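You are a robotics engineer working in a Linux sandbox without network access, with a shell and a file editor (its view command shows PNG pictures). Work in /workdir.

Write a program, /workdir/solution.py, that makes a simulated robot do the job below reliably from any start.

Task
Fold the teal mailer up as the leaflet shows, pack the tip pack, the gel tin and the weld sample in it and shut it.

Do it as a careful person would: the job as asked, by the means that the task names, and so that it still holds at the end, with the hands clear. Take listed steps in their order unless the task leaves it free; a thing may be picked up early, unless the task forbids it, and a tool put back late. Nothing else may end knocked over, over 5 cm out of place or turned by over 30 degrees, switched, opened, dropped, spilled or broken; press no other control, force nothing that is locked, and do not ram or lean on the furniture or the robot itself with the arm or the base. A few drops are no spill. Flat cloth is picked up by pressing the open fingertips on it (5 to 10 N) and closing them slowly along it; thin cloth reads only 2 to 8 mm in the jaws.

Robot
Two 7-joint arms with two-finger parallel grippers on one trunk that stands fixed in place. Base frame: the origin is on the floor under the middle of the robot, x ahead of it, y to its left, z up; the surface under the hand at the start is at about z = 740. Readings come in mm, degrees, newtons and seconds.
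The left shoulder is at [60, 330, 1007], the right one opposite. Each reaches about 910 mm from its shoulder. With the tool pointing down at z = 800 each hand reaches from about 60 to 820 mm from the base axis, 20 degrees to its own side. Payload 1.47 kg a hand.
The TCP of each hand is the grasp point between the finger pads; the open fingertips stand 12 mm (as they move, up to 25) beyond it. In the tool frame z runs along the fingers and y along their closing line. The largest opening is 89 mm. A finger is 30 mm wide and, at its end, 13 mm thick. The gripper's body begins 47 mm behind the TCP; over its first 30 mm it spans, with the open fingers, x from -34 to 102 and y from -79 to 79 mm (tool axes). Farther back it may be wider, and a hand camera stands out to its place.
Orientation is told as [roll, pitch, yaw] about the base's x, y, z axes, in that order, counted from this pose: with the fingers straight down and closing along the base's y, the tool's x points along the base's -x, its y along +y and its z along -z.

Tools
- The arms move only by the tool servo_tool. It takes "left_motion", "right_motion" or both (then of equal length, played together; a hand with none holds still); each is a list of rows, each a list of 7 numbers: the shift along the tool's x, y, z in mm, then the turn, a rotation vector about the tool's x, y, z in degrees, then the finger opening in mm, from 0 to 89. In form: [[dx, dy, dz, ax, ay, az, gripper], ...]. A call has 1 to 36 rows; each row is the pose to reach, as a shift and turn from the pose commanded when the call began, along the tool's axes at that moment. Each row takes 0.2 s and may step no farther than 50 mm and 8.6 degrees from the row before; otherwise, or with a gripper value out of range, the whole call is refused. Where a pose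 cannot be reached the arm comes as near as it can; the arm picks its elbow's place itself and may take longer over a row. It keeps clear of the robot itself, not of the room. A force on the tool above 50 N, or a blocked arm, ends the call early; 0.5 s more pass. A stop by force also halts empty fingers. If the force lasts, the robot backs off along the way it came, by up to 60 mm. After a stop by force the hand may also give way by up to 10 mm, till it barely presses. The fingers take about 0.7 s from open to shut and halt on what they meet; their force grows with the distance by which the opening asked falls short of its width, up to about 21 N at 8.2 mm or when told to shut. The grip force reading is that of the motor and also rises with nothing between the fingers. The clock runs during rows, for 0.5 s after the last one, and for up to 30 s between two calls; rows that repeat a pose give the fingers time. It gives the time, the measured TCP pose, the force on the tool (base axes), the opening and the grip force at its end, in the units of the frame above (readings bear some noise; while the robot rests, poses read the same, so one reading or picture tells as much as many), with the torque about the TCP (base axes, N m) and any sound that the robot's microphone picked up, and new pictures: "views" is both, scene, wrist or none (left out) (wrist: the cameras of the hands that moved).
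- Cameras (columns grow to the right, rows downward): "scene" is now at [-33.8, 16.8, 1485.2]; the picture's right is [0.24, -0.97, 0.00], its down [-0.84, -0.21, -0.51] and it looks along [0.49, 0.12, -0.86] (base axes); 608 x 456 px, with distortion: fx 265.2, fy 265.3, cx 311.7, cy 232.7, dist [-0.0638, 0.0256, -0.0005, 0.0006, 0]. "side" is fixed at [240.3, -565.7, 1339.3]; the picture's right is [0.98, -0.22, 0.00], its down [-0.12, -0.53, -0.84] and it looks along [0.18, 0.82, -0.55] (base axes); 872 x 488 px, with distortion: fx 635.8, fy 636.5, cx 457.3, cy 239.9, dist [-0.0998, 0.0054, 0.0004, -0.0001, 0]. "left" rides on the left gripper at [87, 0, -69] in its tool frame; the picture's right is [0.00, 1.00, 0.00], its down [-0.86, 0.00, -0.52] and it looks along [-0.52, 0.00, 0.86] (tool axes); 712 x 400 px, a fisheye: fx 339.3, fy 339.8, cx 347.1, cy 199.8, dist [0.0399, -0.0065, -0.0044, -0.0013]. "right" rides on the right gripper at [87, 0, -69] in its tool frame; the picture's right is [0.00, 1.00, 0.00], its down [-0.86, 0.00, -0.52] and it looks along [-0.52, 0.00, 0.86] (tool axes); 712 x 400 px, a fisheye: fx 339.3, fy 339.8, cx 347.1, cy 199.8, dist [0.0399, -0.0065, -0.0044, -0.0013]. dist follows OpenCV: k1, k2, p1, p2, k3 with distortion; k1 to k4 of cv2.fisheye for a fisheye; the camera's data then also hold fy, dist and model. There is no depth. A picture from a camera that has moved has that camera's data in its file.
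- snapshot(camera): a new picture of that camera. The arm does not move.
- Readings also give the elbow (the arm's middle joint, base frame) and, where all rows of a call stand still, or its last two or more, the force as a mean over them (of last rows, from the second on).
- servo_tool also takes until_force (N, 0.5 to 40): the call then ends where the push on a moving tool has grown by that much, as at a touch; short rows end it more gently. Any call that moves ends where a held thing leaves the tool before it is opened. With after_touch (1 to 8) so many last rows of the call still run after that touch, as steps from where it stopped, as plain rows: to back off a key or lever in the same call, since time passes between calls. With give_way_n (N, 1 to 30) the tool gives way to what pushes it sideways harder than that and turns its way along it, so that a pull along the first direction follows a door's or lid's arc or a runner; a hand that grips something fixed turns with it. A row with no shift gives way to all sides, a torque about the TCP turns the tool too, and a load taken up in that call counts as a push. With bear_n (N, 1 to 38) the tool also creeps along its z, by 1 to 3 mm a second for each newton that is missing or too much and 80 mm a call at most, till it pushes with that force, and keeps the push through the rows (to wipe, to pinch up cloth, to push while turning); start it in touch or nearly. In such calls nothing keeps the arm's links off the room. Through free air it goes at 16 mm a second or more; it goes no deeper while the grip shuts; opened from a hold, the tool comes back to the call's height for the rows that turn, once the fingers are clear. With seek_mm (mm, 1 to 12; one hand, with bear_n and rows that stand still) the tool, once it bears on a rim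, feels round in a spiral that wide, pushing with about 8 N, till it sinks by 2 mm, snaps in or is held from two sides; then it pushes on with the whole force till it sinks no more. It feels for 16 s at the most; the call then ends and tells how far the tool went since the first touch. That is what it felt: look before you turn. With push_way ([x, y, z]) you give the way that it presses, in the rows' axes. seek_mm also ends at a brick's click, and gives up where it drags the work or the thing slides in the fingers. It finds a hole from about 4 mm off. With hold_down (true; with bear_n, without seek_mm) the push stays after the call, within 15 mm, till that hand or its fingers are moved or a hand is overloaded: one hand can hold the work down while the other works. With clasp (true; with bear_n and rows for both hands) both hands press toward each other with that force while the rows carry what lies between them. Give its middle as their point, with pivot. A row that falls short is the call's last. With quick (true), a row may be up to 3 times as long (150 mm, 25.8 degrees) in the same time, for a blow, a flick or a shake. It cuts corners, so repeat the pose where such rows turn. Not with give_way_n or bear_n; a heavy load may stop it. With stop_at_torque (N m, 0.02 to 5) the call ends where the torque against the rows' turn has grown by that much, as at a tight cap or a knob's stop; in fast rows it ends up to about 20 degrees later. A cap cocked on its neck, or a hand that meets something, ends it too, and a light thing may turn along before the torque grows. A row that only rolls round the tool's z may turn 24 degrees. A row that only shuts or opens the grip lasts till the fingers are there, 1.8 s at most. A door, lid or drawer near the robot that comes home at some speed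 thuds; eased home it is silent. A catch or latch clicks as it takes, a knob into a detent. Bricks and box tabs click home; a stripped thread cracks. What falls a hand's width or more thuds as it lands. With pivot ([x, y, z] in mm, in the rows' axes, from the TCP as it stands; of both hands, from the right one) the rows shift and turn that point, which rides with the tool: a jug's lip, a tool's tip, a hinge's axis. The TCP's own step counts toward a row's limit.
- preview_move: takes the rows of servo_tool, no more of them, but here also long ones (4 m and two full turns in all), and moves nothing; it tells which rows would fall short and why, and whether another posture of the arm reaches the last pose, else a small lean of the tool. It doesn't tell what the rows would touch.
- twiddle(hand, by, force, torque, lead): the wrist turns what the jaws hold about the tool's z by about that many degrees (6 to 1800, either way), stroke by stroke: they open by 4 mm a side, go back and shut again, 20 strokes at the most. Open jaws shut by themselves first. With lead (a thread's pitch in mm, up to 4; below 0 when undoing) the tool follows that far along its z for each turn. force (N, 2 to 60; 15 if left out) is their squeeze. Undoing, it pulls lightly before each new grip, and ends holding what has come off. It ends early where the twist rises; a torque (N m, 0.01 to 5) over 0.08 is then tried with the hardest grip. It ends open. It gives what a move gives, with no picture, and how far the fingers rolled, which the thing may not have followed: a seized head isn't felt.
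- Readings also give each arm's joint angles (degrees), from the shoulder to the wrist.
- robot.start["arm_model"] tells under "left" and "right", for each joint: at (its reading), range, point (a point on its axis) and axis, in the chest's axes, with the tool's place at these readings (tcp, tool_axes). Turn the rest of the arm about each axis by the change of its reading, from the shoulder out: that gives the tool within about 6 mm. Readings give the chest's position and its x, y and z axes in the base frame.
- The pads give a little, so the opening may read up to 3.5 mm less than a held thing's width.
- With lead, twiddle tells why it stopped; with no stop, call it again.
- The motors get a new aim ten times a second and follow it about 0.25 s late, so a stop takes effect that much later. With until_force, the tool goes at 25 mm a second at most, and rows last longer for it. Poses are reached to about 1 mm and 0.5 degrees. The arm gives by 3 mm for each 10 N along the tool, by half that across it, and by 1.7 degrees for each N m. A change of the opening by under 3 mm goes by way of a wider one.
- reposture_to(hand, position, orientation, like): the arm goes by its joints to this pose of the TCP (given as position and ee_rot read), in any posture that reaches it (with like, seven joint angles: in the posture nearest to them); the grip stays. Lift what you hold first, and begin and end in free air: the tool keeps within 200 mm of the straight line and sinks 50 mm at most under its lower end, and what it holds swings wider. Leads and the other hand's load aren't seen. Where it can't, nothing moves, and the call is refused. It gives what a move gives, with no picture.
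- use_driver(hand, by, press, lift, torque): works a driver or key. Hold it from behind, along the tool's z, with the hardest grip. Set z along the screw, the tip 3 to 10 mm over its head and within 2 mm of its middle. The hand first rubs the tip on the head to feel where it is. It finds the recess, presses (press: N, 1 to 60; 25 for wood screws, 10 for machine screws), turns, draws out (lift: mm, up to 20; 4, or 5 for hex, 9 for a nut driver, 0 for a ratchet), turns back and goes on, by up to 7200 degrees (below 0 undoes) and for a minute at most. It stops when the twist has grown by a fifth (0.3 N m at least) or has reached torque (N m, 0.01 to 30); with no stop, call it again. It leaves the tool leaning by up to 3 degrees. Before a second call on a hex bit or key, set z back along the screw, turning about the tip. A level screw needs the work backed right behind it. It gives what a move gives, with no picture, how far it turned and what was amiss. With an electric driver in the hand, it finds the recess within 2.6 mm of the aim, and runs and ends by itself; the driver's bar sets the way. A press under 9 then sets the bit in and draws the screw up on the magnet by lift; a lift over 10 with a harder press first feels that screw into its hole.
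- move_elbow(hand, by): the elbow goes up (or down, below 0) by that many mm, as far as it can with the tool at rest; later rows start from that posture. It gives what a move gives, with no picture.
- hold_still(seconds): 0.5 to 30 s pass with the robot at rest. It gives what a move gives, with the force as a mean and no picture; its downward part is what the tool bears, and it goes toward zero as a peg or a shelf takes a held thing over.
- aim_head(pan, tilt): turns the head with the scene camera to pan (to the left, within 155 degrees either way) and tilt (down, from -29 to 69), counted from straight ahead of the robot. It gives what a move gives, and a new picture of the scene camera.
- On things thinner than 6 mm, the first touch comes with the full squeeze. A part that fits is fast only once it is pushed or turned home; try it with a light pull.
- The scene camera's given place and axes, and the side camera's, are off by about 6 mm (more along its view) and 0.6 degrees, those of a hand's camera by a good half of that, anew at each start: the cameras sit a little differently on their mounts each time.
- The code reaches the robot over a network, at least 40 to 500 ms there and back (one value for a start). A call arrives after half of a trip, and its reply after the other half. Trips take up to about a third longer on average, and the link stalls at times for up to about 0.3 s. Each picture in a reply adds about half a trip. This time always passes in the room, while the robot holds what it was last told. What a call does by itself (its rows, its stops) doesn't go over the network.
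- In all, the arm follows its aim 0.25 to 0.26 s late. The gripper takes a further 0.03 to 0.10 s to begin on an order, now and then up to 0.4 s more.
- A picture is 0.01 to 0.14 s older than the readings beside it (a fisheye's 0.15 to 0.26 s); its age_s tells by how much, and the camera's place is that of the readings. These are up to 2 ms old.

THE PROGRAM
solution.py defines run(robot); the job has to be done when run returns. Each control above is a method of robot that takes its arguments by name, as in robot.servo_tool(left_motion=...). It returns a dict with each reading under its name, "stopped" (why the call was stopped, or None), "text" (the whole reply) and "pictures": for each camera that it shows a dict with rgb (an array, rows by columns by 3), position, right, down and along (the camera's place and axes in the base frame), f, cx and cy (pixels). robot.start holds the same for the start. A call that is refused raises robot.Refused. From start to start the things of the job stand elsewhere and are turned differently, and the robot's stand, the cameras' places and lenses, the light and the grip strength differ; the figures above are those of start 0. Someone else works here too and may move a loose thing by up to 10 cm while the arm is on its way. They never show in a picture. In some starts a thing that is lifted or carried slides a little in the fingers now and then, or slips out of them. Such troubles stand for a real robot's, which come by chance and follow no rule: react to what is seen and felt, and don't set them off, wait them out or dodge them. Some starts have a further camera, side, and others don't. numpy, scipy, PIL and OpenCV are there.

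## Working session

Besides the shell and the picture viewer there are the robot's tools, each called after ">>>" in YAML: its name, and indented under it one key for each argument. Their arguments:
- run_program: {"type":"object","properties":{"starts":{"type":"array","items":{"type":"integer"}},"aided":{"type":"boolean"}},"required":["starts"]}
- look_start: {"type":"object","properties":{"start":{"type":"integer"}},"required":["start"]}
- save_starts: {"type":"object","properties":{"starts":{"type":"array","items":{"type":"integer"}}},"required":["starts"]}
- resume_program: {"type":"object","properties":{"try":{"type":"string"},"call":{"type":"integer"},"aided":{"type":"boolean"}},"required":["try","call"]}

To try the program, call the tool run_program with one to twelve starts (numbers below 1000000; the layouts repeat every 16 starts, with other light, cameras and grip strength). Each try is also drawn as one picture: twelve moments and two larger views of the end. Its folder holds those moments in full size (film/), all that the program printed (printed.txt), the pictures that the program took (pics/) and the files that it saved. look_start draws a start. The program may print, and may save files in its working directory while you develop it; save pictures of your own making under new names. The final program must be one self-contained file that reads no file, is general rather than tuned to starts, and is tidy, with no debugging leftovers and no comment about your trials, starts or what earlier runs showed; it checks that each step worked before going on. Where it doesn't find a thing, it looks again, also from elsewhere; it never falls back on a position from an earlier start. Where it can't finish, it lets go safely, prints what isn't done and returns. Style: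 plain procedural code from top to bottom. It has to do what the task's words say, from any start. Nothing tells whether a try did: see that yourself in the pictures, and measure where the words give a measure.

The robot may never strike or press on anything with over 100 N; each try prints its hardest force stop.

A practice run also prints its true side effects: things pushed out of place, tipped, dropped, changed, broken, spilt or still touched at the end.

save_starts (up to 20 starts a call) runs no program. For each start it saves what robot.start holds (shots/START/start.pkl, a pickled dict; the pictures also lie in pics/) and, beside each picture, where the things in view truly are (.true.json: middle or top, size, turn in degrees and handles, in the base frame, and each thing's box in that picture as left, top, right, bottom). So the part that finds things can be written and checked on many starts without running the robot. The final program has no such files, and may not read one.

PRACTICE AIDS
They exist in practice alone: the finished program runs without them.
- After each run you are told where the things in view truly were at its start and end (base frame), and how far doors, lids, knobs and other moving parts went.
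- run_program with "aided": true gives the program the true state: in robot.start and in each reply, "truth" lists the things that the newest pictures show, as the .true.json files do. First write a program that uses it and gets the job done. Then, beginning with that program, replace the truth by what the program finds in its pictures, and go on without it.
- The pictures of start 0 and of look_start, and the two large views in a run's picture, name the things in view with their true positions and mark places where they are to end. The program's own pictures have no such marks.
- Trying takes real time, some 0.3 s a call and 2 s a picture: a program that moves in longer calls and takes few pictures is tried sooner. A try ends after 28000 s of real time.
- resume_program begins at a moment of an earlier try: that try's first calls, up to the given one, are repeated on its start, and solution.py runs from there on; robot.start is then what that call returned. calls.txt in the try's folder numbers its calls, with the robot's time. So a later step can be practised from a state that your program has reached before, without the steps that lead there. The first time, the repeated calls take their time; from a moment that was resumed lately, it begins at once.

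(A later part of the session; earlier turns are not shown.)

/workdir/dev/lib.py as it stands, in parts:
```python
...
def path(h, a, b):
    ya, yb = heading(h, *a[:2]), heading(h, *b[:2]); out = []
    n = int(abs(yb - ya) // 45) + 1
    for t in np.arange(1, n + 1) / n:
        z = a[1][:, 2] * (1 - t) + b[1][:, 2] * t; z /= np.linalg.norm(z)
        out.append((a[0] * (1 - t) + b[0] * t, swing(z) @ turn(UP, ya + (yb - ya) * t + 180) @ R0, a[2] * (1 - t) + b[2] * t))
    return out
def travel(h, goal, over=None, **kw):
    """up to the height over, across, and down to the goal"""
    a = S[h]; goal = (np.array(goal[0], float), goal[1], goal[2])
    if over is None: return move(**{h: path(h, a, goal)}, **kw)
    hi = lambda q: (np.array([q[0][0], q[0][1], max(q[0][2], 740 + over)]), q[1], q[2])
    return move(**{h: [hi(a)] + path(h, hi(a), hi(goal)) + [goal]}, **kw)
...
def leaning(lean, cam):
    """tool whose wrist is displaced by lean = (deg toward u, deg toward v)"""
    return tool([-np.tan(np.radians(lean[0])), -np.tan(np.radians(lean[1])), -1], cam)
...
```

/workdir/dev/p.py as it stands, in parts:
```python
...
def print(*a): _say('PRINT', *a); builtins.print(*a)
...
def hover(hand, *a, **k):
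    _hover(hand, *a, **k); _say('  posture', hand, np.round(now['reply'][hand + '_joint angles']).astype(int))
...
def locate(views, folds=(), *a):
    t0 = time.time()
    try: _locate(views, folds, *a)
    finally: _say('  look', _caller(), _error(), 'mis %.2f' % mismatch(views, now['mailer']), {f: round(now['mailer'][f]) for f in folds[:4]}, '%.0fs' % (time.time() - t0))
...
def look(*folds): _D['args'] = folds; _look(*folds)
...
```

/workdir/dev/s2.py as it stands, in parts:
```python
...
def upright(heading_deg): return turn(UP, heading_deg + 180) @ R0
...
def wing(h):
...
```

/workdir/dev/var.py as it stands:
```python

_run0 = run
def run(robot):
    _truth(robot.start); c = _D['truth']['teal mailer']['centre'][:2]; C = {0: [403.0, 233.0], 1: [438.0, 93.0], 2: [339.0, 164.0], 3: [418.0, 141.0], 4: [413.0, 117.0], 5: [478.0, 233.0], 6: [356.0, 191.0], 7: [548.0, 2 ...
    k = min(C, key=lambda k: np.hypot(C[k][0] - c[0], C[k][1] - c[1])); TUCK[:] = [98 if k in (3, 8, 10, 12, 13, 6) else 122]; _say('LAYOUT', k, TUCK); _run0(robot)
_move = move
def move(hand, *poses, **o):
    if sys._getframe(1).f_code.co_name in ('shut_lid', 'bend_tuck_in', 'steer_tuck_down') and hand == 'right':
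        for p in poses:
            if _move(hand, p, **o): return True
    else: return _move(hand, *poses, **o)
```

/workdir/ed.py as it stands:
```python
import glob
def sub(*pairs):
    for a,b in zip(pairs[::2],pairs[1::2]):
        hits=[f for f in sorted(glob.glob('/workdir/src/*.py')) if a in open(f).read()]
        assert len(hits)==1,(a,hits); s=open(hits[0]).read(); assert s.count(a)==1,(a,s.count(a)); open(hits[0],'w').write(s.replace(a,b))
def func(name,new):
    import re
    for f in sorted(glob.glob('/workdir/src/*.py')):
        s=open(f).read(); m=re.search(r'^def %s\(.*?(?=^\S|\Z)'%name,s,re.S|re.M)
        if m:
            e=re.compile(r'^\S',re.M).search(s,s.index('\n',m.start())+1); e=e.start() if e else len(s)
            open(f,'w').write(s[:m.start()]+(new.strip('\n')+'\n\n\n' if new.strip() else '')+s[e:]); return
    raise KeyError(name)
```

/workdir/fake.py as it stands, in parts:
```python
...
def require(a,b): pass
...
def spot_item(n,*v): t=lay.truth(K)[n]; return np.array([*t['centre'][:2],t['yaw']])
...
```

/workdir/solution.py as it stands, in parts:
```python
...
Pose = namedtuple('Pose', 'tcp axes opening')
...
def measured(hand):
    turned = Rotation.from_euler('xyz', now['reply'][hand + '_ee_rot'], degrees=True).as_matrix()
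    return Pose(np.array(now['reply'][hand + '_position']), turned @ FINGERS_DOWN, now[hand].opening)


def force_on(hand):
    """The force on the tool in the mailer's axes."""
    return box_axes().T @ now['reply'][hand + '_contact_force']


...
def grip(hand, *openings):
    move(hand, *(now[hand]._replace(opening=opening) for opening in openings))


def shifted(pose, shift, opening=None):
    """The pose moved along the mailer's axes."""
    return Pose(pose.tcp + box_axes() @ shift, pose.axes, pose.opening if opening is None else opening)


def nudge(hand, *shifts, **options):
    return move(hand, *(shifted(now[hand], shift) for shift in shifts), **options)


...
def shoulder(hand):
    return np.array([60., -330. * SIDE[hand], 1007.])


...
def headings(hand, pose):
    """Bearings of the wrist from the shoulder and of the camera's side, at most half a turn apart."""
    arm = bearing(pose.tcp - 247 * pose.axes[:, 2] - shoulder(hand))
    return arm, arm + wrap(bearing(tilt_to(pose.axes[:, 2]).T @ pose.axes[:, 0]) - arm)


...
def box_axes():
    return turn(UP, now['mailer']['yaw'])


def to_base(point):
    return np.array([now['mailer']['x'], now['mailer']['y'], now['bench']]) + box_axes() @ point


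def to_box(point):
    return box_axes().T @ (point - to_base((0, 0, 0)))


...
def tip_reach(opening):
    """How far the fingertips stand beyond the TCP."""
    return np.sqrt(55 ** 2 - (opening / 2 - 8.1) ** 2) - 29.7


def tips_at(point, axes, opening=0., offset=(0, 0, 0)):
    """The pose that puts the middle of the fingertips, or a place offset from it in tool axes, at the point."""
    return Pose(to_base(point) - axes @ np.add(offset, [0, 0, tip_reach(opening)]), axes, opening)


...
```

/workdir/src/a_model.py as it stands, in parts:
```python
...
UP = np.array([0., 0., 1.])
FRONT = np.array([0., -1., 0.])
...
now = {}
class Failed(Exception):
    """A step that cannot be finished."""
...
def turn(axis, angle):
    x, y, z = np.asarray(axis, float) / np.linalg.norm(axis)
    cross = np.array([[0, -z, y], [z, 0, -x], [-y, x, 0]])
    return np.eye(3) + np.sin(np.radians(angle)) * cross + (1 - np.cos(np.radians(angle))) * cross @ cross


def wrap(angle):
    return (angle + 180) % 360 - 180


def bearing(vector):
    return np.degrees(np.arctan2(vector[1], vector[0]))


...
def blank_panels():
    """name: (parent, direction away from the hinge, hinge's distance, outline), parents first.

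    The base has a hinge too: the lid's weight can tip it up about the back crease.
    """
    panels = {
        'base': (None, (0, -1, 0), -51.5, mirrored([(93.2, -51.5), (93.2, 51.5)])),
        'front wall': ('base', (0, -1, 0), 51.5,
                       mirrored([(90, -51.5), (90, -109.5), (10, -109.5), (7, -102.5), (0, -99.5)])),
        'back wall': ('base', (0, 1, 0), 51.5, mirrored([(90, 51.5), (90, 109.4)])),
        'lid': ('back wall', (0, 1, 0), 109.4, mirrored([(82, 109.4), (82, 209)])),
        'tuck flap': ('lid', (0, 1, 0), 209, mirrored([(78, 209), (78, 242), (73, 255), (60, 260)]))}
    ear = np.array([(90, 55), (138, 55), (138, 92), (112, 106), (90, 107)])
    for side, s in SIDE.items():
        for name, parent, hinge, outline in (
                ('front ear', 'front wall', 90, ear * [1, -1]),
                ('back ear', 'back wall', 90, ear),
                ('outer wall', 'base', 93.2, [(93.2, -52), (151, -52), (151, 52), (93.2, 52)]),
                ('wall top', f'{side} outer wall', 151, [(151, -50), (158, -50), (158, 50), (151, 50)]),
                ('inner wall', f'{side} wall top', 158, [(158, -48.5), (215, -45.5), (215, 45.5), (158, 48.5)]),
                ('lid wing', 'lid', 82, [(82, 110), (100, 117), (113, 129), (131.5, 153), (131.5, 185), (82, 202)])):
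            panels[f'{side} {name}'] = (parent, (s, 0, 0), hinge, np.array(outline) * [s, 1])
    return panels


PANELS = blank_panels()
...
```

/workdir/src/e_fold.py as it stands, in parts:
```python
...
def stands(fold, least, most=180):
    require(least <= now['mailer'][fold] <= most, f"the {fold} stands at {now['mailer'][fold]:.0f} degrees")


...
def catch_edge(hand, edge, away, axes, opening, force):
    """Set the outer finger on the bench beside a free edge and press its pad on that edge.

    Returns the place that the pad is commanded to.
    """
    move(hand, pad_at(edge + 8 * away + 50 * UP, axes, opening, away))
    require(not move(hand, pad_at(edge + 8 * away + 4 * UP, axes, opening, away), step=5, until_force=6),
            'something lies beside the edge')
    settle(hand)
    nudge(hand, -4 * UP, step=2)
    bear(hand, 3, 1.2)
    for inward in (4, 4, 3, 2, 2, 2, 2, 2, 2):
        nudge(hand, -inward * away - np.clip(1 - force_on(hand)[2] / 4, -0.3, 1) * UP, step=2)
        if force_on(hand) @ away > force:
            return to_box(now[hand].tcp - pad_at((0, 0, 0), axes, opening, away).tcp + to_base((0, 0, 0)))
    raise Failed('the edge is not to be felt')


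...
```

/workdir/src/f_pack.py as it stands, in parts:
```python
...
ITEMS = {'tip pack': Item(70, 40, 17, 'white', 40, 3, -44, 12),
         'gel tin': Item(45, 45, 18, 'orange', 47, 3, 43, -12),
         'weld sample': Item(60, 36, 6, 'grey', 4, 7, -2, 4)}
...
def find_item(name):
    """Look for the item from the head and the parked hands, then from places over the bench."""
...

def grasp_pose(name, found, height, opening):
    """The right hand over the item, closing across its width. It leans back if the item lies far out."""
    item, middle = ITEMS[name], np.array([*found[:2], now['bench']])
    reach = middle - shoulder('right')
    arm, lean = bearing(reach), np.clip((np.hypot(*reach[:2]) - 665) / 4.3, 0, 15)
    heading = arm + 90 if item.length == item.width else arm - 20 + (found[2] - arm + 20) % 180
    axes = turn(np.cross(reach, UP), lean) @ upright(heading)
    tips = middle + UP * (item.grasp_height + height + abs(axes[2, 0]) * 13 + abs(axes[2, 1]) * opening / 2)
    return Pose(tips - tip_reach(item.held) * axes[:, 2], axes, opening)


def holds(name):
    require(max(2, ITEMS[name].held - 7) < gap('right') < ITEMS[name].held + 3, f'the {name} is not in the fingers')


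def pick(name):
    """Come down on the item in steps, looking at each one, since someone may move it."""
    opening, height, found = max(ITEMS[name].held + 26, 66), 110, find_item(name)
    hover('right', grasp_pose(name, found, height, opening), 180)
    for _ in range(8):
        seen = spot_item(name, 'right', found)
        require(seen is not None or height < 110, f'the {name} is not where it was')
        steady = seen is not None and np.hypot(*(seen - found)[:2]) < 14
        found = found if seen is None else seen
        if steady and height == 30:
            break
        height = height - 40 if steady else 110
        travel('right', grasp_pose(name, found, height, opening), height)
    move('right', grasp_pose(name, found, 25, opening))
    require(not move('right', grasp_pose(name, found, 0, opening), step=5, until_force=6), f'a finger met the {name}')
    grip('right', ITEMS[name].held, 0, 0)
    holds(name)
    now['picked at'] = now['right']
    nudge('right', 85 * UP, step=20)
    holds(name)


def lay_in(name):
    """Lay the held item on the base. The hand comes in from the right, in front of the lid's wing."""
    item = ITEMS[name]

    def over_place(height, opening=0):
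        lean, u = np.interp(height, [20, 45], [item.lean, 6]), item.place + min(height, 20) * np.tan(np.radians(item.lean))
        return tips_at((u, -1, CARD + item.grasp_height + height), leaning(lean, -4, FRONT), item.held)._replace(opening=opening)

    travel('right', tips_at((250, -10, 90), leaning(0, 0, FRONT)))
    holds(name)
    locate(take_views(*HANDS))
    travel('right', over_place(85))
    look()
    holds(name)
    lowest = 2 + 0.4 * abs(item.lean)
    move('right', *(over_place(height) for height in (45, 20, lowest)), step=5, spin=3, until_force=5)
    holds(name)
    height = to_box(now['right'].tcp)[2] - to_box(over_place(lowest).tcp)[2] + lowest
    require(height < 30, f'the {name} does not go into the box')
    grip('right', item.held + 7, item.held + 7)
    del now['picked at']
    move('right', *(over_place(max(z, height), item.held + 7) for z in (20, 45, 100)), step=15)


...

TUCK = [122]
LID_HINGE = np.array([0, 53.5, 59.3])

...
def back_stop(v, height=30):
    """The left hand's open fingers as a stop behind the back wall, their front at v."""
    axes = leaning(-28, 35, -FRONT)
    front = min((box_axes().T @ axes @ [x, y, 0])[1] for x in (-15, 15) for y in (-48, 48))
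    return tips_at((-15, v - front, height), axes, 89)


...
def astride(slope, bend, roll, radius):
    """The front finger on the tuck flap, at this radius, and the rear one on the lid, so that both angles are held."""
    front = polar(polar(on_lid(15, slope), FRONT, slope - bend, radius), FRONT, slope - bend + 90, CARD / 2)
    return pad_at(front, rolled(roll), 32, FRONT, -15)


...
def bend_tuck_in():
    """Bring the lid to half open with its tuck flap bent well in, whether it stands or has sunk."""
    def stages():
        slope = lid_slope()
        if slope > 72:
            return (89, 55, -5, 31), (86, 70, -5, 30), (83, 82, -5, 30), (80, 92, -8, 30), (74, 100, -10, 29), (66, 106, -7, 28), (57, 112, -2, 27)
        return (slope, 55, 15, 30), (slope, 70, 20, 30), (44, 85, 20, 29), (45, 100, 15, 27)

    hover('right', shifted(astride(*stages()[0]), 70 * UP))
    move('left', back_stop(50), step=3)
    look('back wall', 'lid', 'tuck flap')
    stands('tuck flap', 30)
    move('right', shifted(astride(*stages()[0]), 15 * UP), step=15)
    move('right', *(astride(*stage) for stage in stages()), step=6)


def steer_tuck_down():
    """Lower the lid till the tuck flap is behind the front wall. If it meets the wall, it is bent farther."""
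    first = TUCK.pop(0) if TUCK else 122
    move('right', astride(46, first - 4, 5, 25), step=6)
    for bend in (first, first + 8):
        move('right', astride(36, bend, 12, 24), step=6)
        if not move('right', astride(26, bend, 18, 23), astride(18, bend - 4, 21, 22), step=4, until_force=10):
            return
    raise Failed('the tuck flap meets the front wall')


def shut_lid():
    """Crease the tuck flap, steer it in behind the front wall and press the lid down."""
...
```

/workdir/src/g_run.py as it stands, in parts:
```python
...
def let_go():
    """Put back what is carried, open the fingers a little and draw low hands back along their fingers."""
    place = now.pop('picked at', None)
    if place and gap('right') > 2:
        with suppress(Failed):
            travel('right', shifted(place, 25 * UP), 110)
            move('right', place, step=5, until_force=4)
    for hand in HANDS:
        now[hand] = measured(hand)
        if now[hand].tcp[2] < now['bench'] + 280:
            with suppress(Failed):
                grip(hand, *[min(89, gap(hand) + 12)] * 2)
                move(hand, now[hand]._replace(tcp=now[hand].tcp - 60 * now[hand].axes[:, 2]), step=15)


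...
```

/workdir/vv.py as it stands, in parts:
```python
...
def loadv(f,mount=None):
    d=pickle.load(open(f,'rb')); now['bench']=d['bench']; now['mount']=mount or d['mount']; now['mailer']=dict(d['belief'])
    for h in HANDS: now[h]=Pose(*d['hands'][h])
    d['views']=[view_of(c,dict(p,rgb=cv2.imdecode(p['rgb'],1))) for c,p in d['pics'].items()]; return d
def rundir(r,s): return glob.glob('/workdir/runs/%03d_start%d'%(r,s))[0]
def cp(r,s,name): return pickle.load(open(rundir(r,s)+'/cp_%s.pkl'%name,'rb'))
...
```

```bash
cd /workdir && for s in 101 96 100; do W=150 ./lg2 66 $s "checkpoint fold_wing_left" "checkpoint shut" | grep -v "crease_tuck\|posture\|checkp" | sed 's/{L [^}]*}//; s/{tuck flap:\([-0-9]*\),[^}]*}/{t \1}/; s/<shut_lid//; s/tuck flap/t/' | sed -n '4,19p' | cut -c1-110; echo; done; cat > tmp/g.py <<'E'
from vv import *
for s in (96,97,100,101,103,111):
    fs=[x for x in sorted(glob.glob(rundir(66,s)+'/v*look-look.pkl')) if int(os.path.basename(x)[1:5])>cp(66,s,'fold_wing_left')['clock']]
    d=loadv(fs[2]); t=d['true']; locate(d['views'],('back wall','lid','tuck flap')); m=now['mailer']; e=box_axes().T@[m['x']-t['x'],m['y']-t['y'],0]
    print(s,e,'bench',round(now['bench'],1),{k:(round(m[k]),round(t[k])) for k in ('back wall','lid','tuck flap','front wall')}, 'left tips',to_box(now['left'].tcp+now['left'].axes[:,2]*tip_reach(89)))
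E
python3 tmp/g.py
```

```text
 look look<look err [0.1 0.1 0.3]  mis 0.02 {bk:86, lid:2, t:1} 3s
1176 bend_tuck_in l [-15 64 31] F [0 2 3] g 89.6 e1.8 x:432, yaw:-105 
 look look<look err [-2.2 -1.9 0.5]  mis 0.01 {bk:86, lid:3, t:52} 2s
1181 bend_tuck_in r [0 43 195] F [-1 0 1] g 32.0 e0.8 t:53 
1182 bend_tuck_in r [0 43 180] F [0 0 2] g 32.0 e0.9 lid:3, t:62 
1184 bend_tuck_in r [0 35 171] F [0 0 2] g 32.0 e0.8 lid:7, t:71 
1184 bend_tuck_in r [0 27 163] F [0 0 3] g 32.0 e1.2 lid:10, t:79 
1186 bend_tuck_in r [0 22 156] F [0 -1 4] g 32.5 e2.3 bk:89, lid:12, t:86 
1186 bend_tuck_in r [0 15 148] F [-1 -2 5] g 32.9 e3.3 bk:91, lid:14, t:94 
1188 bend_tuck_in r [-1 6 140] F [2 0 6] g 33.5 gf4 e5.2 lid:21, t:96 
1189 bend_tuck_in r [-1 -4 130] F [-1 -1 7] g 33.9 gf3 e6.5 lid:30, t:99 
1190 steer_tuck_down r [-1 -13 118] F [-1 -2 7] g 33.9 gf4 e7.0 lid:39, t:104 
1191 steer_tuck_down r [-2 -20 105] F [-1 -4 5] g 33.9 gf4 e7.0 lid:49, t:106 
1193 steer_tuck_down r [-2 -26 92] F [0 -4 4] g 33.9 gf4 e6.3 lid:60 
1194 steer_tuck_down r [-1 -29 80] F [0 -4 4] g 33.9 gf4 e4.9 lid:70, t:101, x:434, yaw:-103 
1195 shut_lid r [0 -30 78] F [1 0 4] g 38.1 e2.0 lid:72, t:100 

 look look<look err [1.6 0.4 0.3]  mis 0.03 {bk:87, lid:0, t:-1} 3s
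1158 bend_tuck_in l [-15 63 30] F [0 2 2] g 89.2 e0.7 x:385, yaw:-108 
 look look<look err [1.5 -0.3 0.2]  mis 0.01 {bk:85, lid:4, t:50} 2s
1162 bend_tuck_in r [0 43 196] F [0 0 1] g 32.1 e0.9 t:52 
1164 bend_tuck_in r [0 43 180] F [0 -1 1] g 32.1 e0.7 lid:3, t:60 
1165 bend_tuck_in r [0 34 171] F [0 -1 2] g 32.1 e0.7 lid:7, t:70 
1166 bend_tuck_in r [0 27 164] F [0 0 3] g 32.1 e2.0 lid:10, t:78 
1167 bend_tuck_in r [0 23 157] F [2 0 4] g 32.6 e2.9 lid:11, t:86 
1168 bend_tuck_in r [0 15 147] F [2 -1 4] g 32.6 e3.0 bk:91, lid:13, t:96 
1169 bend_tuck_in r [-1 6 138] F [1 0 4] g 32.9 e3.2 lid:20, t:103 
1171 bend_tuck_in r [-1 -3 128] F [-1 -1 5] g 32.9 e4.2 lid:28, t:109 
1172 steer_tuck_down r [-2 -11 117] F [1 -3 6] g 33.2 gf2 e5.2 lid:38, t:112 
1173 steer_tuck_down r [-2 -19 106] F [-1 -2 4] g 33.7 gf4 e6.3 lid:47, t:114 
1175 steer_tuck_down r [-2 -25 93] F [-1 -4 7] g 34.1 gf4 e6.4 lid:57, t:112, x:387 
1176 steer_tuck_down r [-1 -29 82] F [0 -3 5] g 34.1 gf5 e5.9 lid:68, t:108 
1177 shut_lid r [-1 -31 78] F [0 1 3] g 37.9 e2.7 lid:71, t:98 

 look look<look err [0.9 0.5 0.2]  mis 0.05 {bk:86, lid:1, t:1} 2s
1234 bend_tuck_in l [-14 64 31] F [-2 2 3] g 89.6 e1.9 x:411 
 look look<look err [3. 0.4 0.2] {t 6} mis 0.04 {bk:88, lid:-1, t:55} 2s
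1238 bend_tuck_in r [1 43 194] F [0 0 -1] g 31.9 e0.6 
1240 bend_tuck_in r [1 44 180] F [0 -2 0] g 31.9 e0.7 lid:3, t:58 
1241 bend_tuck_in r [1 35 171] F [0 0 2] g 31.9 e1.1 lid:7, t:68 
1242 bend_tuck_in r [1 28 164] F [-1 1 3] g 31.9 e1.8 lid:9, t:78 
1243 bend_tuck_in r [1 23 156] F [-1 0 4] g 32.2 e2.0 lid:12, t:87 
1244 bend_tuck_in r [1 16 147] F [-1 -1 4] g 32.2 e2.7 bk:91, lid:14, t:97 
1245 bend_tuck_in r [1 6 138] F [0 -1 5] g 32.2 e3.4 lid:20, t:104 
1246 bend_tuck_in r [1 -2 128] F [-2 0 5] g 33.2 gf2 e3.0 lid:26, t:112 
1248 steer_tuck_down r [0 -11 116] F [1 -2 5] g 33.6 gf4 e3.4 lid:36, t:117 
1249 steer_tuck_down r [0 -18 104] F [0 -3 6] g 34.0 gf4 e4.1 lid:46, t:119 
1250 steer_tuck_down r [0 -24 92] F [-1 -3 5] g 34.5 gf4 e4.2 lid:56, t:120 
1252 steer_tuck_down r [1 -28 80] F [-1 -2 4] g 34.5 gf4 e4.1 lid:67, t:118 
1253 shut_lid r [1 -32 77] F [0 -2 4] g 39.0 e1.9 lid:71, t:102 

96 [-0.2  1.5  0. ] bench 740.1 {'back wall': (85, 88), 'lid': (4, 0), 'tuck flap': (50, 49), 'front wall': (85, 84)} left tips [-17.5  66.9  30.4]
97 [-0.5  1.9  0. ] bench 740.0 {'back wall': (86, 88), 'lid': (4, -1), 'tuck flap': (49, 49), 'front wall': (84, 86)} left tips [-14.5  64.8  31. ]
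100 [-1.5  2.7  0. ] bench 740.2 {'back wall': (88, 88), 'lid': (-1, 0), 'tuck flap': (55, 49), 'front wall': (86, 88)} left tips [-15.9  64.8  30.7]
101 [ 2.4 -1.6  0. ] bench 739.8 {'back wall': (86, 88), 'lid': (3, 1), 'tuck flap': (52, 49), 'front wall': (87, 86)} left tips [-18.   69.   30.9]
103 [ 0.5 -0.3  0. ] bench 740.0 {'back wall': (81, 88), 'lid': (11, 1), 'tuck flap': (47, 48), 'front wall': (86, 86)} left tips [-16.2  68.   31.1]
111 [-0.9  0.3  0. ] bench 740.1 {'back wall': (89, 88), 'lid': (-1, 0), 'tuck flap': (52, 50), 'front wall': (88, 88)} left tips [-15.7  66.2  29.7]
```

```bash
cd /workdir && cp -r src keep/src_066 && python3 - <<'E'
from ed import *
sub("""    for inward in (4, 4, 3, 2, 2, 2, 2, 2, 2):
""","""    for count, inward in enumerate((4, 4, 3, 2, 2, 2, 2, 2, 2)):
""","""        if force_on(hand) @ away > force:""","""        if count and force_on(hand) @ away > force:""")
func('grasp_pose','''
def grasp_pose(name, found, heading, height):
    """The right hand over the item, closing across its width. It leans back if the item lies far out."""
    item, middle = ITEMS[name], np.array([*found[:2], now['bench']])
    if item.length > item.width:
        heading += wrap(2 * (found[2] - heading)) / 2
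    reach, opening = middle - shoulder('right'), max(item.held + 26, 66)
    axes = turn(np.cross(reach, UP), np.clip((np.hypot(*reach[:2]) - 665) / 4.3, 0, 15)) @ upright(heading)
    tips = middle + UP * (item.grasp_height + height + abs(axes[2, 0]) * 13 + abs(axes[2, 1]) * opening / 2)
    return Pose(tips - tip_reach(item.held) * axes[:, 2], axes, opening)


def choose_heading(name, found):
    """The camera's side for the grasp: what suits the wrist, unless the standing lid is in the way."""
    def room(heading):
        pose = grasp_pose(name, found, heading, 0)
        body = [(0, -80), (0, -40), (0, 40), (0, 80), (-30, 0), (50, 0), (100, 0)]
        u, v, _ = np.transpose([to_box(pose.tcp + pose.axes @ [x, y, -70]) for x, y in body])
        return min(35, np.hypot(np.maximum(abs(u) - 132, 0), v - 57).min())

    arm = bearing([*found[:2], 0] - shoulder('right'))
    return max((arm + angle for angle in (70, 110, 25, -20, -65, -110)), key=room)
''')
func('pick','''
def pick(name):
    """Come down on the item in steps and look at each one, since someone may move it."""
    found = find_item(name)
    heading = choose_heading(name, found)
    hover('right', grasp_pose(name, found, heading, 110), 230)
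    for height in (70, 30, 25):
        before, found = found, spot_item(name, 'right', found)
        require(found is not None and np.hypot(*(found - before)[:2]) < 25, f'the {name} has moved')
        heading = headings('right', now['right'])[1]
        move('right', grasp_pose(name, found, heading, height))
    require(not move('right', grasp_pose(name, found, heading, 0), step=5, until_force=6), f'a finger met the {name}')
    grip('right', ITEMS[name].held, 0, 0)
    holds(name)
    now['picked at'] = now['right']
    nudge('right', 85 * UP, step=20)
    holds(name)
''')
sub('''    """Lay the held item on the base. The hand comes in from the right, in front of the lid's wing."""''',
    '''    """Lay the held item on the base. The hand goes round the lid's wing and comes in from the right."""''')
sub("""    travel('right', tips_at((250, -10, 90), leaning(0, 0, FRONT)))
""","""    nudge('right', (max(0, 250 - to_box(now['right'].tcp)[0]), 0, 0))
    travel('right', tips_at((250, -10, 90), leaning(0, 0, FRONT)))
""")
sub("travel('right', shifted(place, 25 * UP), 110)","travel('right', shifted(place, 25 * UP), 240)")
sub("""    look('back wall', 'lid', 'tuck flap')
    stands('tuck flap', 30)
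""","""    look('back wall', 'lid', 'tuck flap')
    # The back wall now lies against the left hand, which tells its place better than the pictures.
    x, y, _ = to_base(FRONT * (box_axes().T @ (back_stop(54).tcp - measured('left').tcp))[1])
    now['mailer'].update(x=x, y=y)
    stands('tuck flap', 30)
""")
func('steer_tuck_down','''
def steer_tuck_down():
    """Lower the lid till the tuck flap is behind the front wall. If it meets the wall, it is bent farther."""
    move('right', astride(46, 117, 5, 25), step=6)
    give = (0, (now['right'].tcp - measured('right').tcp) @ box_axes()[:, 1], 0)
    for bend in (121, 131):
        move('right', shifted(astride(36, bend, 12, 24), give), step=6)
        way = shifted(astride(26, bend, 18, 23), give), shifted(astride(18, bend - 5, 21, 22), give)
        if not move('right', *way, step=4, until_force=10):
            return
    raise Failed('the tuck flap meets the front wall')
''')
sub("TUCK = [122]\n","")
open('dev/var.py','w').write('''
_move = move
def move(hand, *poses, **o):
    if sys._getframe(1).f_code.co_name in ('steer_tuck_down',) and hand == 'right':
        for p in poses:
            if _move(hand, p, **o): return True
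    else: return _move(hand, *poses, **o)
''')
E
cat > tmp/g.py <<'E'
from vv import *
now['bench']=740.; now['mailer']=dict.fromkeys(PANELS,0.)|dict(x=380,y=245,yaw=-107)
now['left']=back_stop(50); p=to_base(FRONT * (box_axes().T @ (back_stop(54).tcp - now['left'].tcp))[1]); print('expect v=-4',to_box(p))
for n in ITEMS:
  for uv in ((400,100),(146,165),(110,130),(22,160),(180,60),(150,-60)):
    out=[]
    for yaw in (0,45,90,135):
        f=np.r_[to_base((*uv,0))[:2],yaw]; h=choose_heading(n,f); pose=grasp_pose(n,f,h,0); a,c=headings('right',pose)
        body = [(0, -80), (0, -40), (0, 40), (0, 80), (-30, 0), (50, 0), (100, 0)]
        u, v, _ = np.transpose([to_box(pose.tcp + pose.axes @ [x, y, -70]) for x, y in body])
        out.append((round(c-a),round(np.hypot(np.maximum(abs(u) - 132, 0), v - 57).min())))
    if n!='weld sample': print(n,uv,out)
E
python3 tmp/g.py; python3 fake.py 8,380,270 | cut -c1-150
```

```text
expect v=-4 [ 0. -4.  0.]
tip pack (400, 100) [(151, 192), (16, 201), (61, 173), (106, 213)]
tip pack (146, 165) [(138, 45), (3, 37), (48, 49), (-87, 82)]
tip pack (110, 130) [(-46, 44), (-1, 2), (44, 4), (-91, 47)]
tip pack (22, 160) [(-47, 70), (178, 28), (43, 23), (-92, 62)]
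tip pack (180, 60) [(130, 13), (175, 27), (-140, 20), (85, 25)]
tip pack (150, -60) [(116, 89), (-19, 70), (26, 40), (71, 79)]
gel tin (400, 100) [(70, 178), (70, 178), (70, 178), (70, 178)]
gel tin (146, 165) [(70, 46), (70, 46), (70, 46), (70, 46)]
gel tin (110, 130) [(-65, 43), (-65, 43), (-65, 43), (-65, 43)]
gel tin (22, 160) [(-20, 43), (-20, 43), (-20, 43), (-20, 43)]
gel tin (180, 60) [(70, 36), (70, 36), (70, 36), (70, 36)]
gel tin (150, -60) [(70, 78), (70, 78), (70, 78), (70, 78)]
The mailer is folded, packed and shut.
8,380,270 t 852
   ARMS  0 raise_front:857 (31, 47)
   lim right 0 push_ear:939<fold_ears:963 [-102.  -11.  175.  137.   56.    3. -149.]
   REACH right -7 push_ear:940<fold_ears:963 [-105.  -22.  175.  129.   85.    5. -175.]
   far left  -299 raise_side:1018<fold_side:1089 
   lim left 0 lock_side:1048<fold_side:1094 [-20.  -7.  20. 159. -10.  26. 175.]
```

```bash
cd /workdir && ./mk p.py var.py; rm -rf runs/0[0-5]*_*/v*.pkl
```

```text
(no output)
```

>>> run_program:
  starts: [104,114,115,116,117,119,120,121,123,124,125,126]
  aided: true

```text
start 104: the program ran to its end; ended at 1444 s after 795 calls; force stops 0; side effects: none; picture: runs/067_start104/film.png
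truly, at the start (base frame, mm): teal mailer middle [325.0, 281.0, 741.0], turned -91.0 degrees; tip pack middle [623.0, 97.0, 748.0], turned 41.0 degrees; teal mailer inside top [329.0, 281.0, 743.0], turned -91.0 degrees; gel tin middle [642.0, -60.0, 749.0], turned -180.0 degrees; weld sample middle [447.0, -34.0, 749.0], turned -133.0 degrees; teal mailer left back ear middle [405.0, 392.0, 741.0], turned to 0.0 degrees (shut 90.0, open 0.0); teal mailer left lid wing middle [486.0, 382.0, 741.0], turned to 0.0 degrees (shut 90.0, open 0.0); practice torch middle [417.0, 670.0, 801.0], turned -90.0 degrees; teal mailer left inner wall middle [327.0, 467.0, 741.0], turned to -0.0 degrees (shut 90.0, open 0.0); teal mailer left wall top middle [327.0, 435.0, 741.0], turned to -0.0 degrees (shut 90.0, open 0.0); teal mailer left outer wall middle [326.0, 403.0, 741.0], turned to -0.0 degrees (shut 90.0, open 0.0); teal mailer right lid wing middle [483.0, 176.0, 741.0], turned to 0.0 degrees (shut 90.0, open 0.0); teal mailer lid middle [484.0, 279.0, 741.0], turned to -0.0 degrees (shut 90.0, open 0.0); teal mailer back wall middle [405.0, 280.0, 741.0], turned to -0.0 degrees (shut 90.0, open 0.0); teal mailer tuck flap middle [559.0, 278.0, 741.0], turned to -0.0 degrees (shut 90.0, open 0.0); teal mailer right back ear middle [403.0, 167.0, 741.0], turned to 0.0 degrees (shut 90.0, open 0.0)
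truly, at the end (base frame, mm): teal mailer middle [373.0, 282.0, 741.0], turned -104.0 degrees; tip pack middle [380.0, 324.0, 751.0], turned 164.0 degrees; teal mailer inside top [377.0, 281.0, 743.0], turned -104.0 degrees; gel tin middle [362.0, 241.0, 752.0], turned -72.0 degrees; weld sample middle [371.0, 284.0, 752.0], turned -14.0 degrees; teal mailer left wall top middle [395.0, 370.0, 800.0], turned to 77.3 degrees (shut 90.0, open 0.0); teal mailer left lid wing middle [393.0, 361.0, 776.0], turned to 90.7 degrees (shut 90.0, open 0.0); teal mailer left inner wall middle [394.0, 366.0, 773.0], turned to 101.8 degrees (shut 90.0, open 0.0); teal mailer left outer wall middle [395.0, 373.0, 771.0], turned to 89.7 degrees (shut 90.0, open 0.0); teal mailer left front ear middle [364.0, 377.0, 771.0], turned to 89.4 degrees (shut 90.0, open 0.0); teal mailer left back ear middle [422.0, 363.0, 769.0], turned to 89.5 degrees (shut 90.0, open 0.0); practice torch middle [417.0, 670.0, 801.0], turned -90.0 degrees; teal mailer lid middle [373.0, 282.0, 797.0], turned to 91.3 degrees (shut 90.0, open 0.0); teal mailer front wall middle [321.0, 295.0, 770.0], turned to 85.7 degrees (shut 90.0, open 0.0); teal mailer tuck flap middle [325.0, 294.0, 769.0], turned to 88.1 degrees (shut 90.0, open 0.0); teal mailer back wall middle [422.0, 270.0, 771.0], turned to 91.3 degrees (shut 90.0, open 0.0)
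truly, parts that move: teal mailer left back ear turns from 90 (shut) to 0 (open) degrees: 0 at the start, -23.9 to 143 on the way, 89.5 at the end; teal mailer left lid wing turns from 90 (shut) to 0 (open) degrees: 0 at the start, 0 to 160.2 on the way, 90.7 at the end; teal mailer left inner wall turns from 90 (shut) to 0 (open) degrees: -0 at the start, -8.6 to 114.6 on the way, 101.8 at the end; teal mailer left wall top turns from 90 (shut) to 0 (open) degrees: -0 at the start, -0 to 87.1 on the way, 77.3 at the end; teal mailer left outer wall turns from 90 (shut) to 0 (open) degrees: -0 at the start, -0.1 to 90.5 on the way, 89.7 at the end; teal mailer right lid wing turns from 90 (shut) to 0 (open) degrees: 0 at the start, 0 to 160.4 on the way, 91 at the end; teal mailer lid turns from 90 (shut) to 0 (open) degrees: -0 at the start, -1.6 to 91.3 on the way, 91.3 at the end; teal mailer back wall turns from 90 (shut) to 0 (open) degrees: -0 at the start, -0 to 146.5 on the way, 91.3 at the end
Trouble with packing the gel tin: the gel tin is not in the fingers.
The mailer is folded, packed and shut.

start 114: the program ran to its end; ended at 1491 s after 795 calls; force stops 0; side effects: none; picture: runs/067_start114/film.png
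truly, at the start (base frame, mm): teal mailer middle [339.0, 164.0, 741.0], turned -103.0 degrees; tip pack middle [440.0, -152.0, 748.0], turned 7.0 degrees; teal mailer inside top [343.0, 163.0, 743.0], turned -103.0 degrees; gel tin middle [531.0, -38.0, 749.0], turned 91.0 degrees; weld sample middle [264.0, -149.0, 749.0], turned 100.0 degrees; teal mailer left lid wing middle [518.0, 229.0, 741.0], turned to 0.0 degrees (shut 90.0, open 0.0); teal mailer left back ear middle [441.0, 256.0, 741.0], turned to 0.0 degrees (shut 90.0, open 0.0); teal mailer lid middle [495.0, 129.0, 741.0], turned to -0.0 degrees (shut 90.0, open 0.0); teal mailer back wall middle [418.0, 146.0, 741.0], turned to -0.0 degrees (shut 90.0, open 0.0); teal mailer tuck flap middle [568.0, 112.0, 741.0], turned to -0.0 degrees (shut 90.0, open 0.0); teal mailer left outer wall middle [366.0, 283.0, 741.0], turned to -0.0 degrees (shut 90.0, open 0.0); teal mailer left wall top middle [373.0, 315.0, 741.0], turned to -0.0 degrees (shut 90.0, open 0.0); teal mailer left inner wall middle [380.0, 345.0, 741.0], turned to -0.0 degrees (shut 90.0, open 0.0); teal mailer right lid wing middle [472.0, 28.0, 741.0], turned to 0.0 degrees (shut 90.0, open 0.0); leaflet middle [762.0, 166.0, 873.0], turned -93.0 degrees; teal mailer right back ear middle [392.0, 37.0, 741.0], turned to 0.0 degrees (shut 90.0, open 0.0)
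truly, at the end (base frame, mm): teal mailer middle [373.0, 259.0, 741.0], turned -108.0 degrees; tip pack middle [392.0, 301.0, 751.0], turned 161.0 degrees; teal mailer inside top [377.0, 257.0, 743.0], turned -108.0 degrees; gel tin middle [363.0, 220.0, 752.0], turned 177.0 degrees; teal mailer left wall top middle [401.0, 345.0, 800.0], turned to 80.2 degrees (shut 90.0, open 0.0); practice torch middle [366.0, 620.0, 801.0], turned -90.0 degrees; teal mailer left lid wing middle [399.0, 336.0, 776.0], turned to 90.1 degrees (shut 90.0, open 0.0); teal mailer left front ear middle [372.0, 354.0, 770.0], turned to 89.4 degrees (shut 90.0, open 0.0); teal mailer left outer wall middle [402.0, 348.0, 771.0], turned to 89.6 degrees (shut 90.0, open 0.0); teal mailer left inner wall middle [399.0, 341.0, 772.0], turned to 99.0 degrees (shut 90.0, open 0.0); teal mailer left back ear middle [428.0, 336.0, 769.0], turned to 89.5 degrees (shut 90.0, open 0.0); teal mailer lid middle [374.0, 258.0, 797.0], turned to 91.3 degrees (shut 90.0, open 0.0); teal mailer front wall middle [323.0, 275.0, 770.0], turned to 87.1 degrees (shut 90.0, open 0.0); teal mailer tuck flap middle [327.0, 273.0, 769.0], turned to 88.2 degrees (shut 90.0, open 0.0); teal mailer back wall middle [422.0, 243.0, 771.0], turned to 91.3 degrees (shut 90.0, open 0.0); teal mailer right wall top middle [346.0, 173.0, 800.0], turned to 85.6 degrees (shut 90.0, open 0.0)
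truly, parts that move: teal mailer left lid wing turns from 90 (shut) to 0 (open) degrees: 0 at the start, 0 to 159.1 on the way, 90.1 at the end; teal mailer left back ear turns from 90 (shut) to 0 (open) degrees: 0 at the start, -25.5 to 145 on the way, 89.5 at the end; teal mailer lid turns from 90 (shut) to 0 (open) degrees: -0 at the start, -2.9 to 91.3 on the way, 91.3 at the end; teal mailer back wall turns from 90 (shut) to 0 (open) degrees: -0 at the start, -0 to 147.1 on the way, 91.3 at the end; teal mailer tuck flap turns from 90 (shut) to 0 (open) degrees: -0 at the start, -0 to 118.4 on the way, 88.2 at the end; teal mailer left outer wall turns from 90 (shut) to 0 (open) degrees: -0 at the start, -0.1 to 90.5 on the way, 89.6 at the end; teal mailer left wall top turns from 90 (shut) to 0 (open) degrees: -0 at the start, -2.7 to 90.8 on the way, 80.2 at the end; teal mailer left inner wall turns from 90 (shut) to 0 (open) degrees: -0 at the start, -2 to 109.3 on the way, 99 at the end
Trouble with packing the gel tin: the gel tin is not in the fingers.
The mailer is folded, packed and shut.

start 115: the program ran to its end; ended at 1342 s after 779 calls; force stops 0; side effects: none; picture: runs/067_start115/film.png
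truly, at the start (base frame, mm): teal mailer middle [418.0, 141.0, 741.0], turned -127.0 degrees; tip pack middle [567.0, -114.0, 748.0], turned -78.0 degrees; teal mailer inside top [422.0, 139.0, 743.0], turned -127.0 degrees; gel tin middle [341.0, -183.0, 749.0], turned 98.0 degrees; weld sample middle [468.0, -142.0, 749.0], turned -24.0 degrees; teal mailer back wall middle [483.0, 92.0, 741.0], turned to -0.0 degrees (shut 90.0, open 0.0); teal mailer front wall middle [355.0, 190.0, 741.0], turned to 0.0 degrees (shut 90.0, open 0.0); teal mailer left outer wall middle [493.0, 239.0, 741.0], turned to -0.0 degrees (shut 90.0, open 0.0); teal mailer left back ear middle [550.0, 183.0, 741.0], turned to 0.0 degrees (shut 90.0, open 0.0); teal mailer right back ear middle [413.0, 4.0, 741.0], turned to 0.0 degrees (shut 90.0, open 0.0); teal mailer right outer wall middle [344.0, 44.0, 741.0], turned to -0.0 degrees (shut 90.0, open 0.0); teal mailer lid middle [545.0, 45.0, 741.0], turned to -0.0 degrees (shut 90.0, open 0.0); teal mailer left front ear middle [424.0, 279.0, 741.0], turned to -0.0 degrees (shut 90.0, open 0.0); teal mailer left wall top middle [513.0, 264.0, 741.0], turned to -0.0 degrees (shut 90.0, open 0.0); teal mailer right front ear middle [287.0, 100.0, 741.0], turned to -0.0 degrees (shut 90.0, open 0.0); teal mailer left lid wing middle [608.0, 126.0, 741.0], turned to 0.0 degrees (shut 90.0, open 0.0)
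truly, at the end (base frame, mm): teal mailer middle [419.0, 259.0, 741.0], turned -107.0 degrees; tip pack middle [431.0, 301.0, 751.0], turned -17.0 degrees; teal mailer inside top [422.0, 258.0, 743.0], turned -107.0 degrees; gel tin middle [408.0, 221.0, 752.0], turned 164.0 degrees; weld sample middle [418.0, 263.0, 752.0], turned -16.0 degrees; practice torch middle [466.0, 620.0, 801.0], turned -90.0 degrees; teal mailer left wall top middle [444.0, 346.0, 800.0], turned to 77.6 degrees (shut 90.0, open 0.0); teal mailer left front ear middle [416.0, 354.0, 769.0], turned to 89.5 degrees (shut 90.0, open 0.0); teal mailer left lid wing middle [443.0, 338.0, 776.0], turned to 90.4 degrees (shut 90.0, open 0.0); teal mailer left outer wall middle [445.0, 349.0, 771.0], turned to 89.7 degrees (shut 90.0, open 0.0); teal mailer left inner wall middle [443.0, 342.0, 773.0], turned to 101.5 degrees (shut 90.0, open 0.0); teal mailer left back ear middle [471.0, 338.0, 769.0], turned to 89.5 degrees (shut 90.0, open 0.0); teal mailer lid middle [419.0, 259.0, 797.0], turned to 91.3 degrees (shut 90.0, open 0.0); teal mailer front wall middle [369.0, 274.0, 770.0], turned to 89.0 degrees (shut 90.0, open 0.0); teal mailer tuck flap middle [372.0, 273.0, 769.0], turned to 88.2 degrees (shut 90.0, open 0.0); teal mailer back wall middle [467.0, 245.0, 771.0], turned to 91.3 degrees (shut 90.0, open 0.0)
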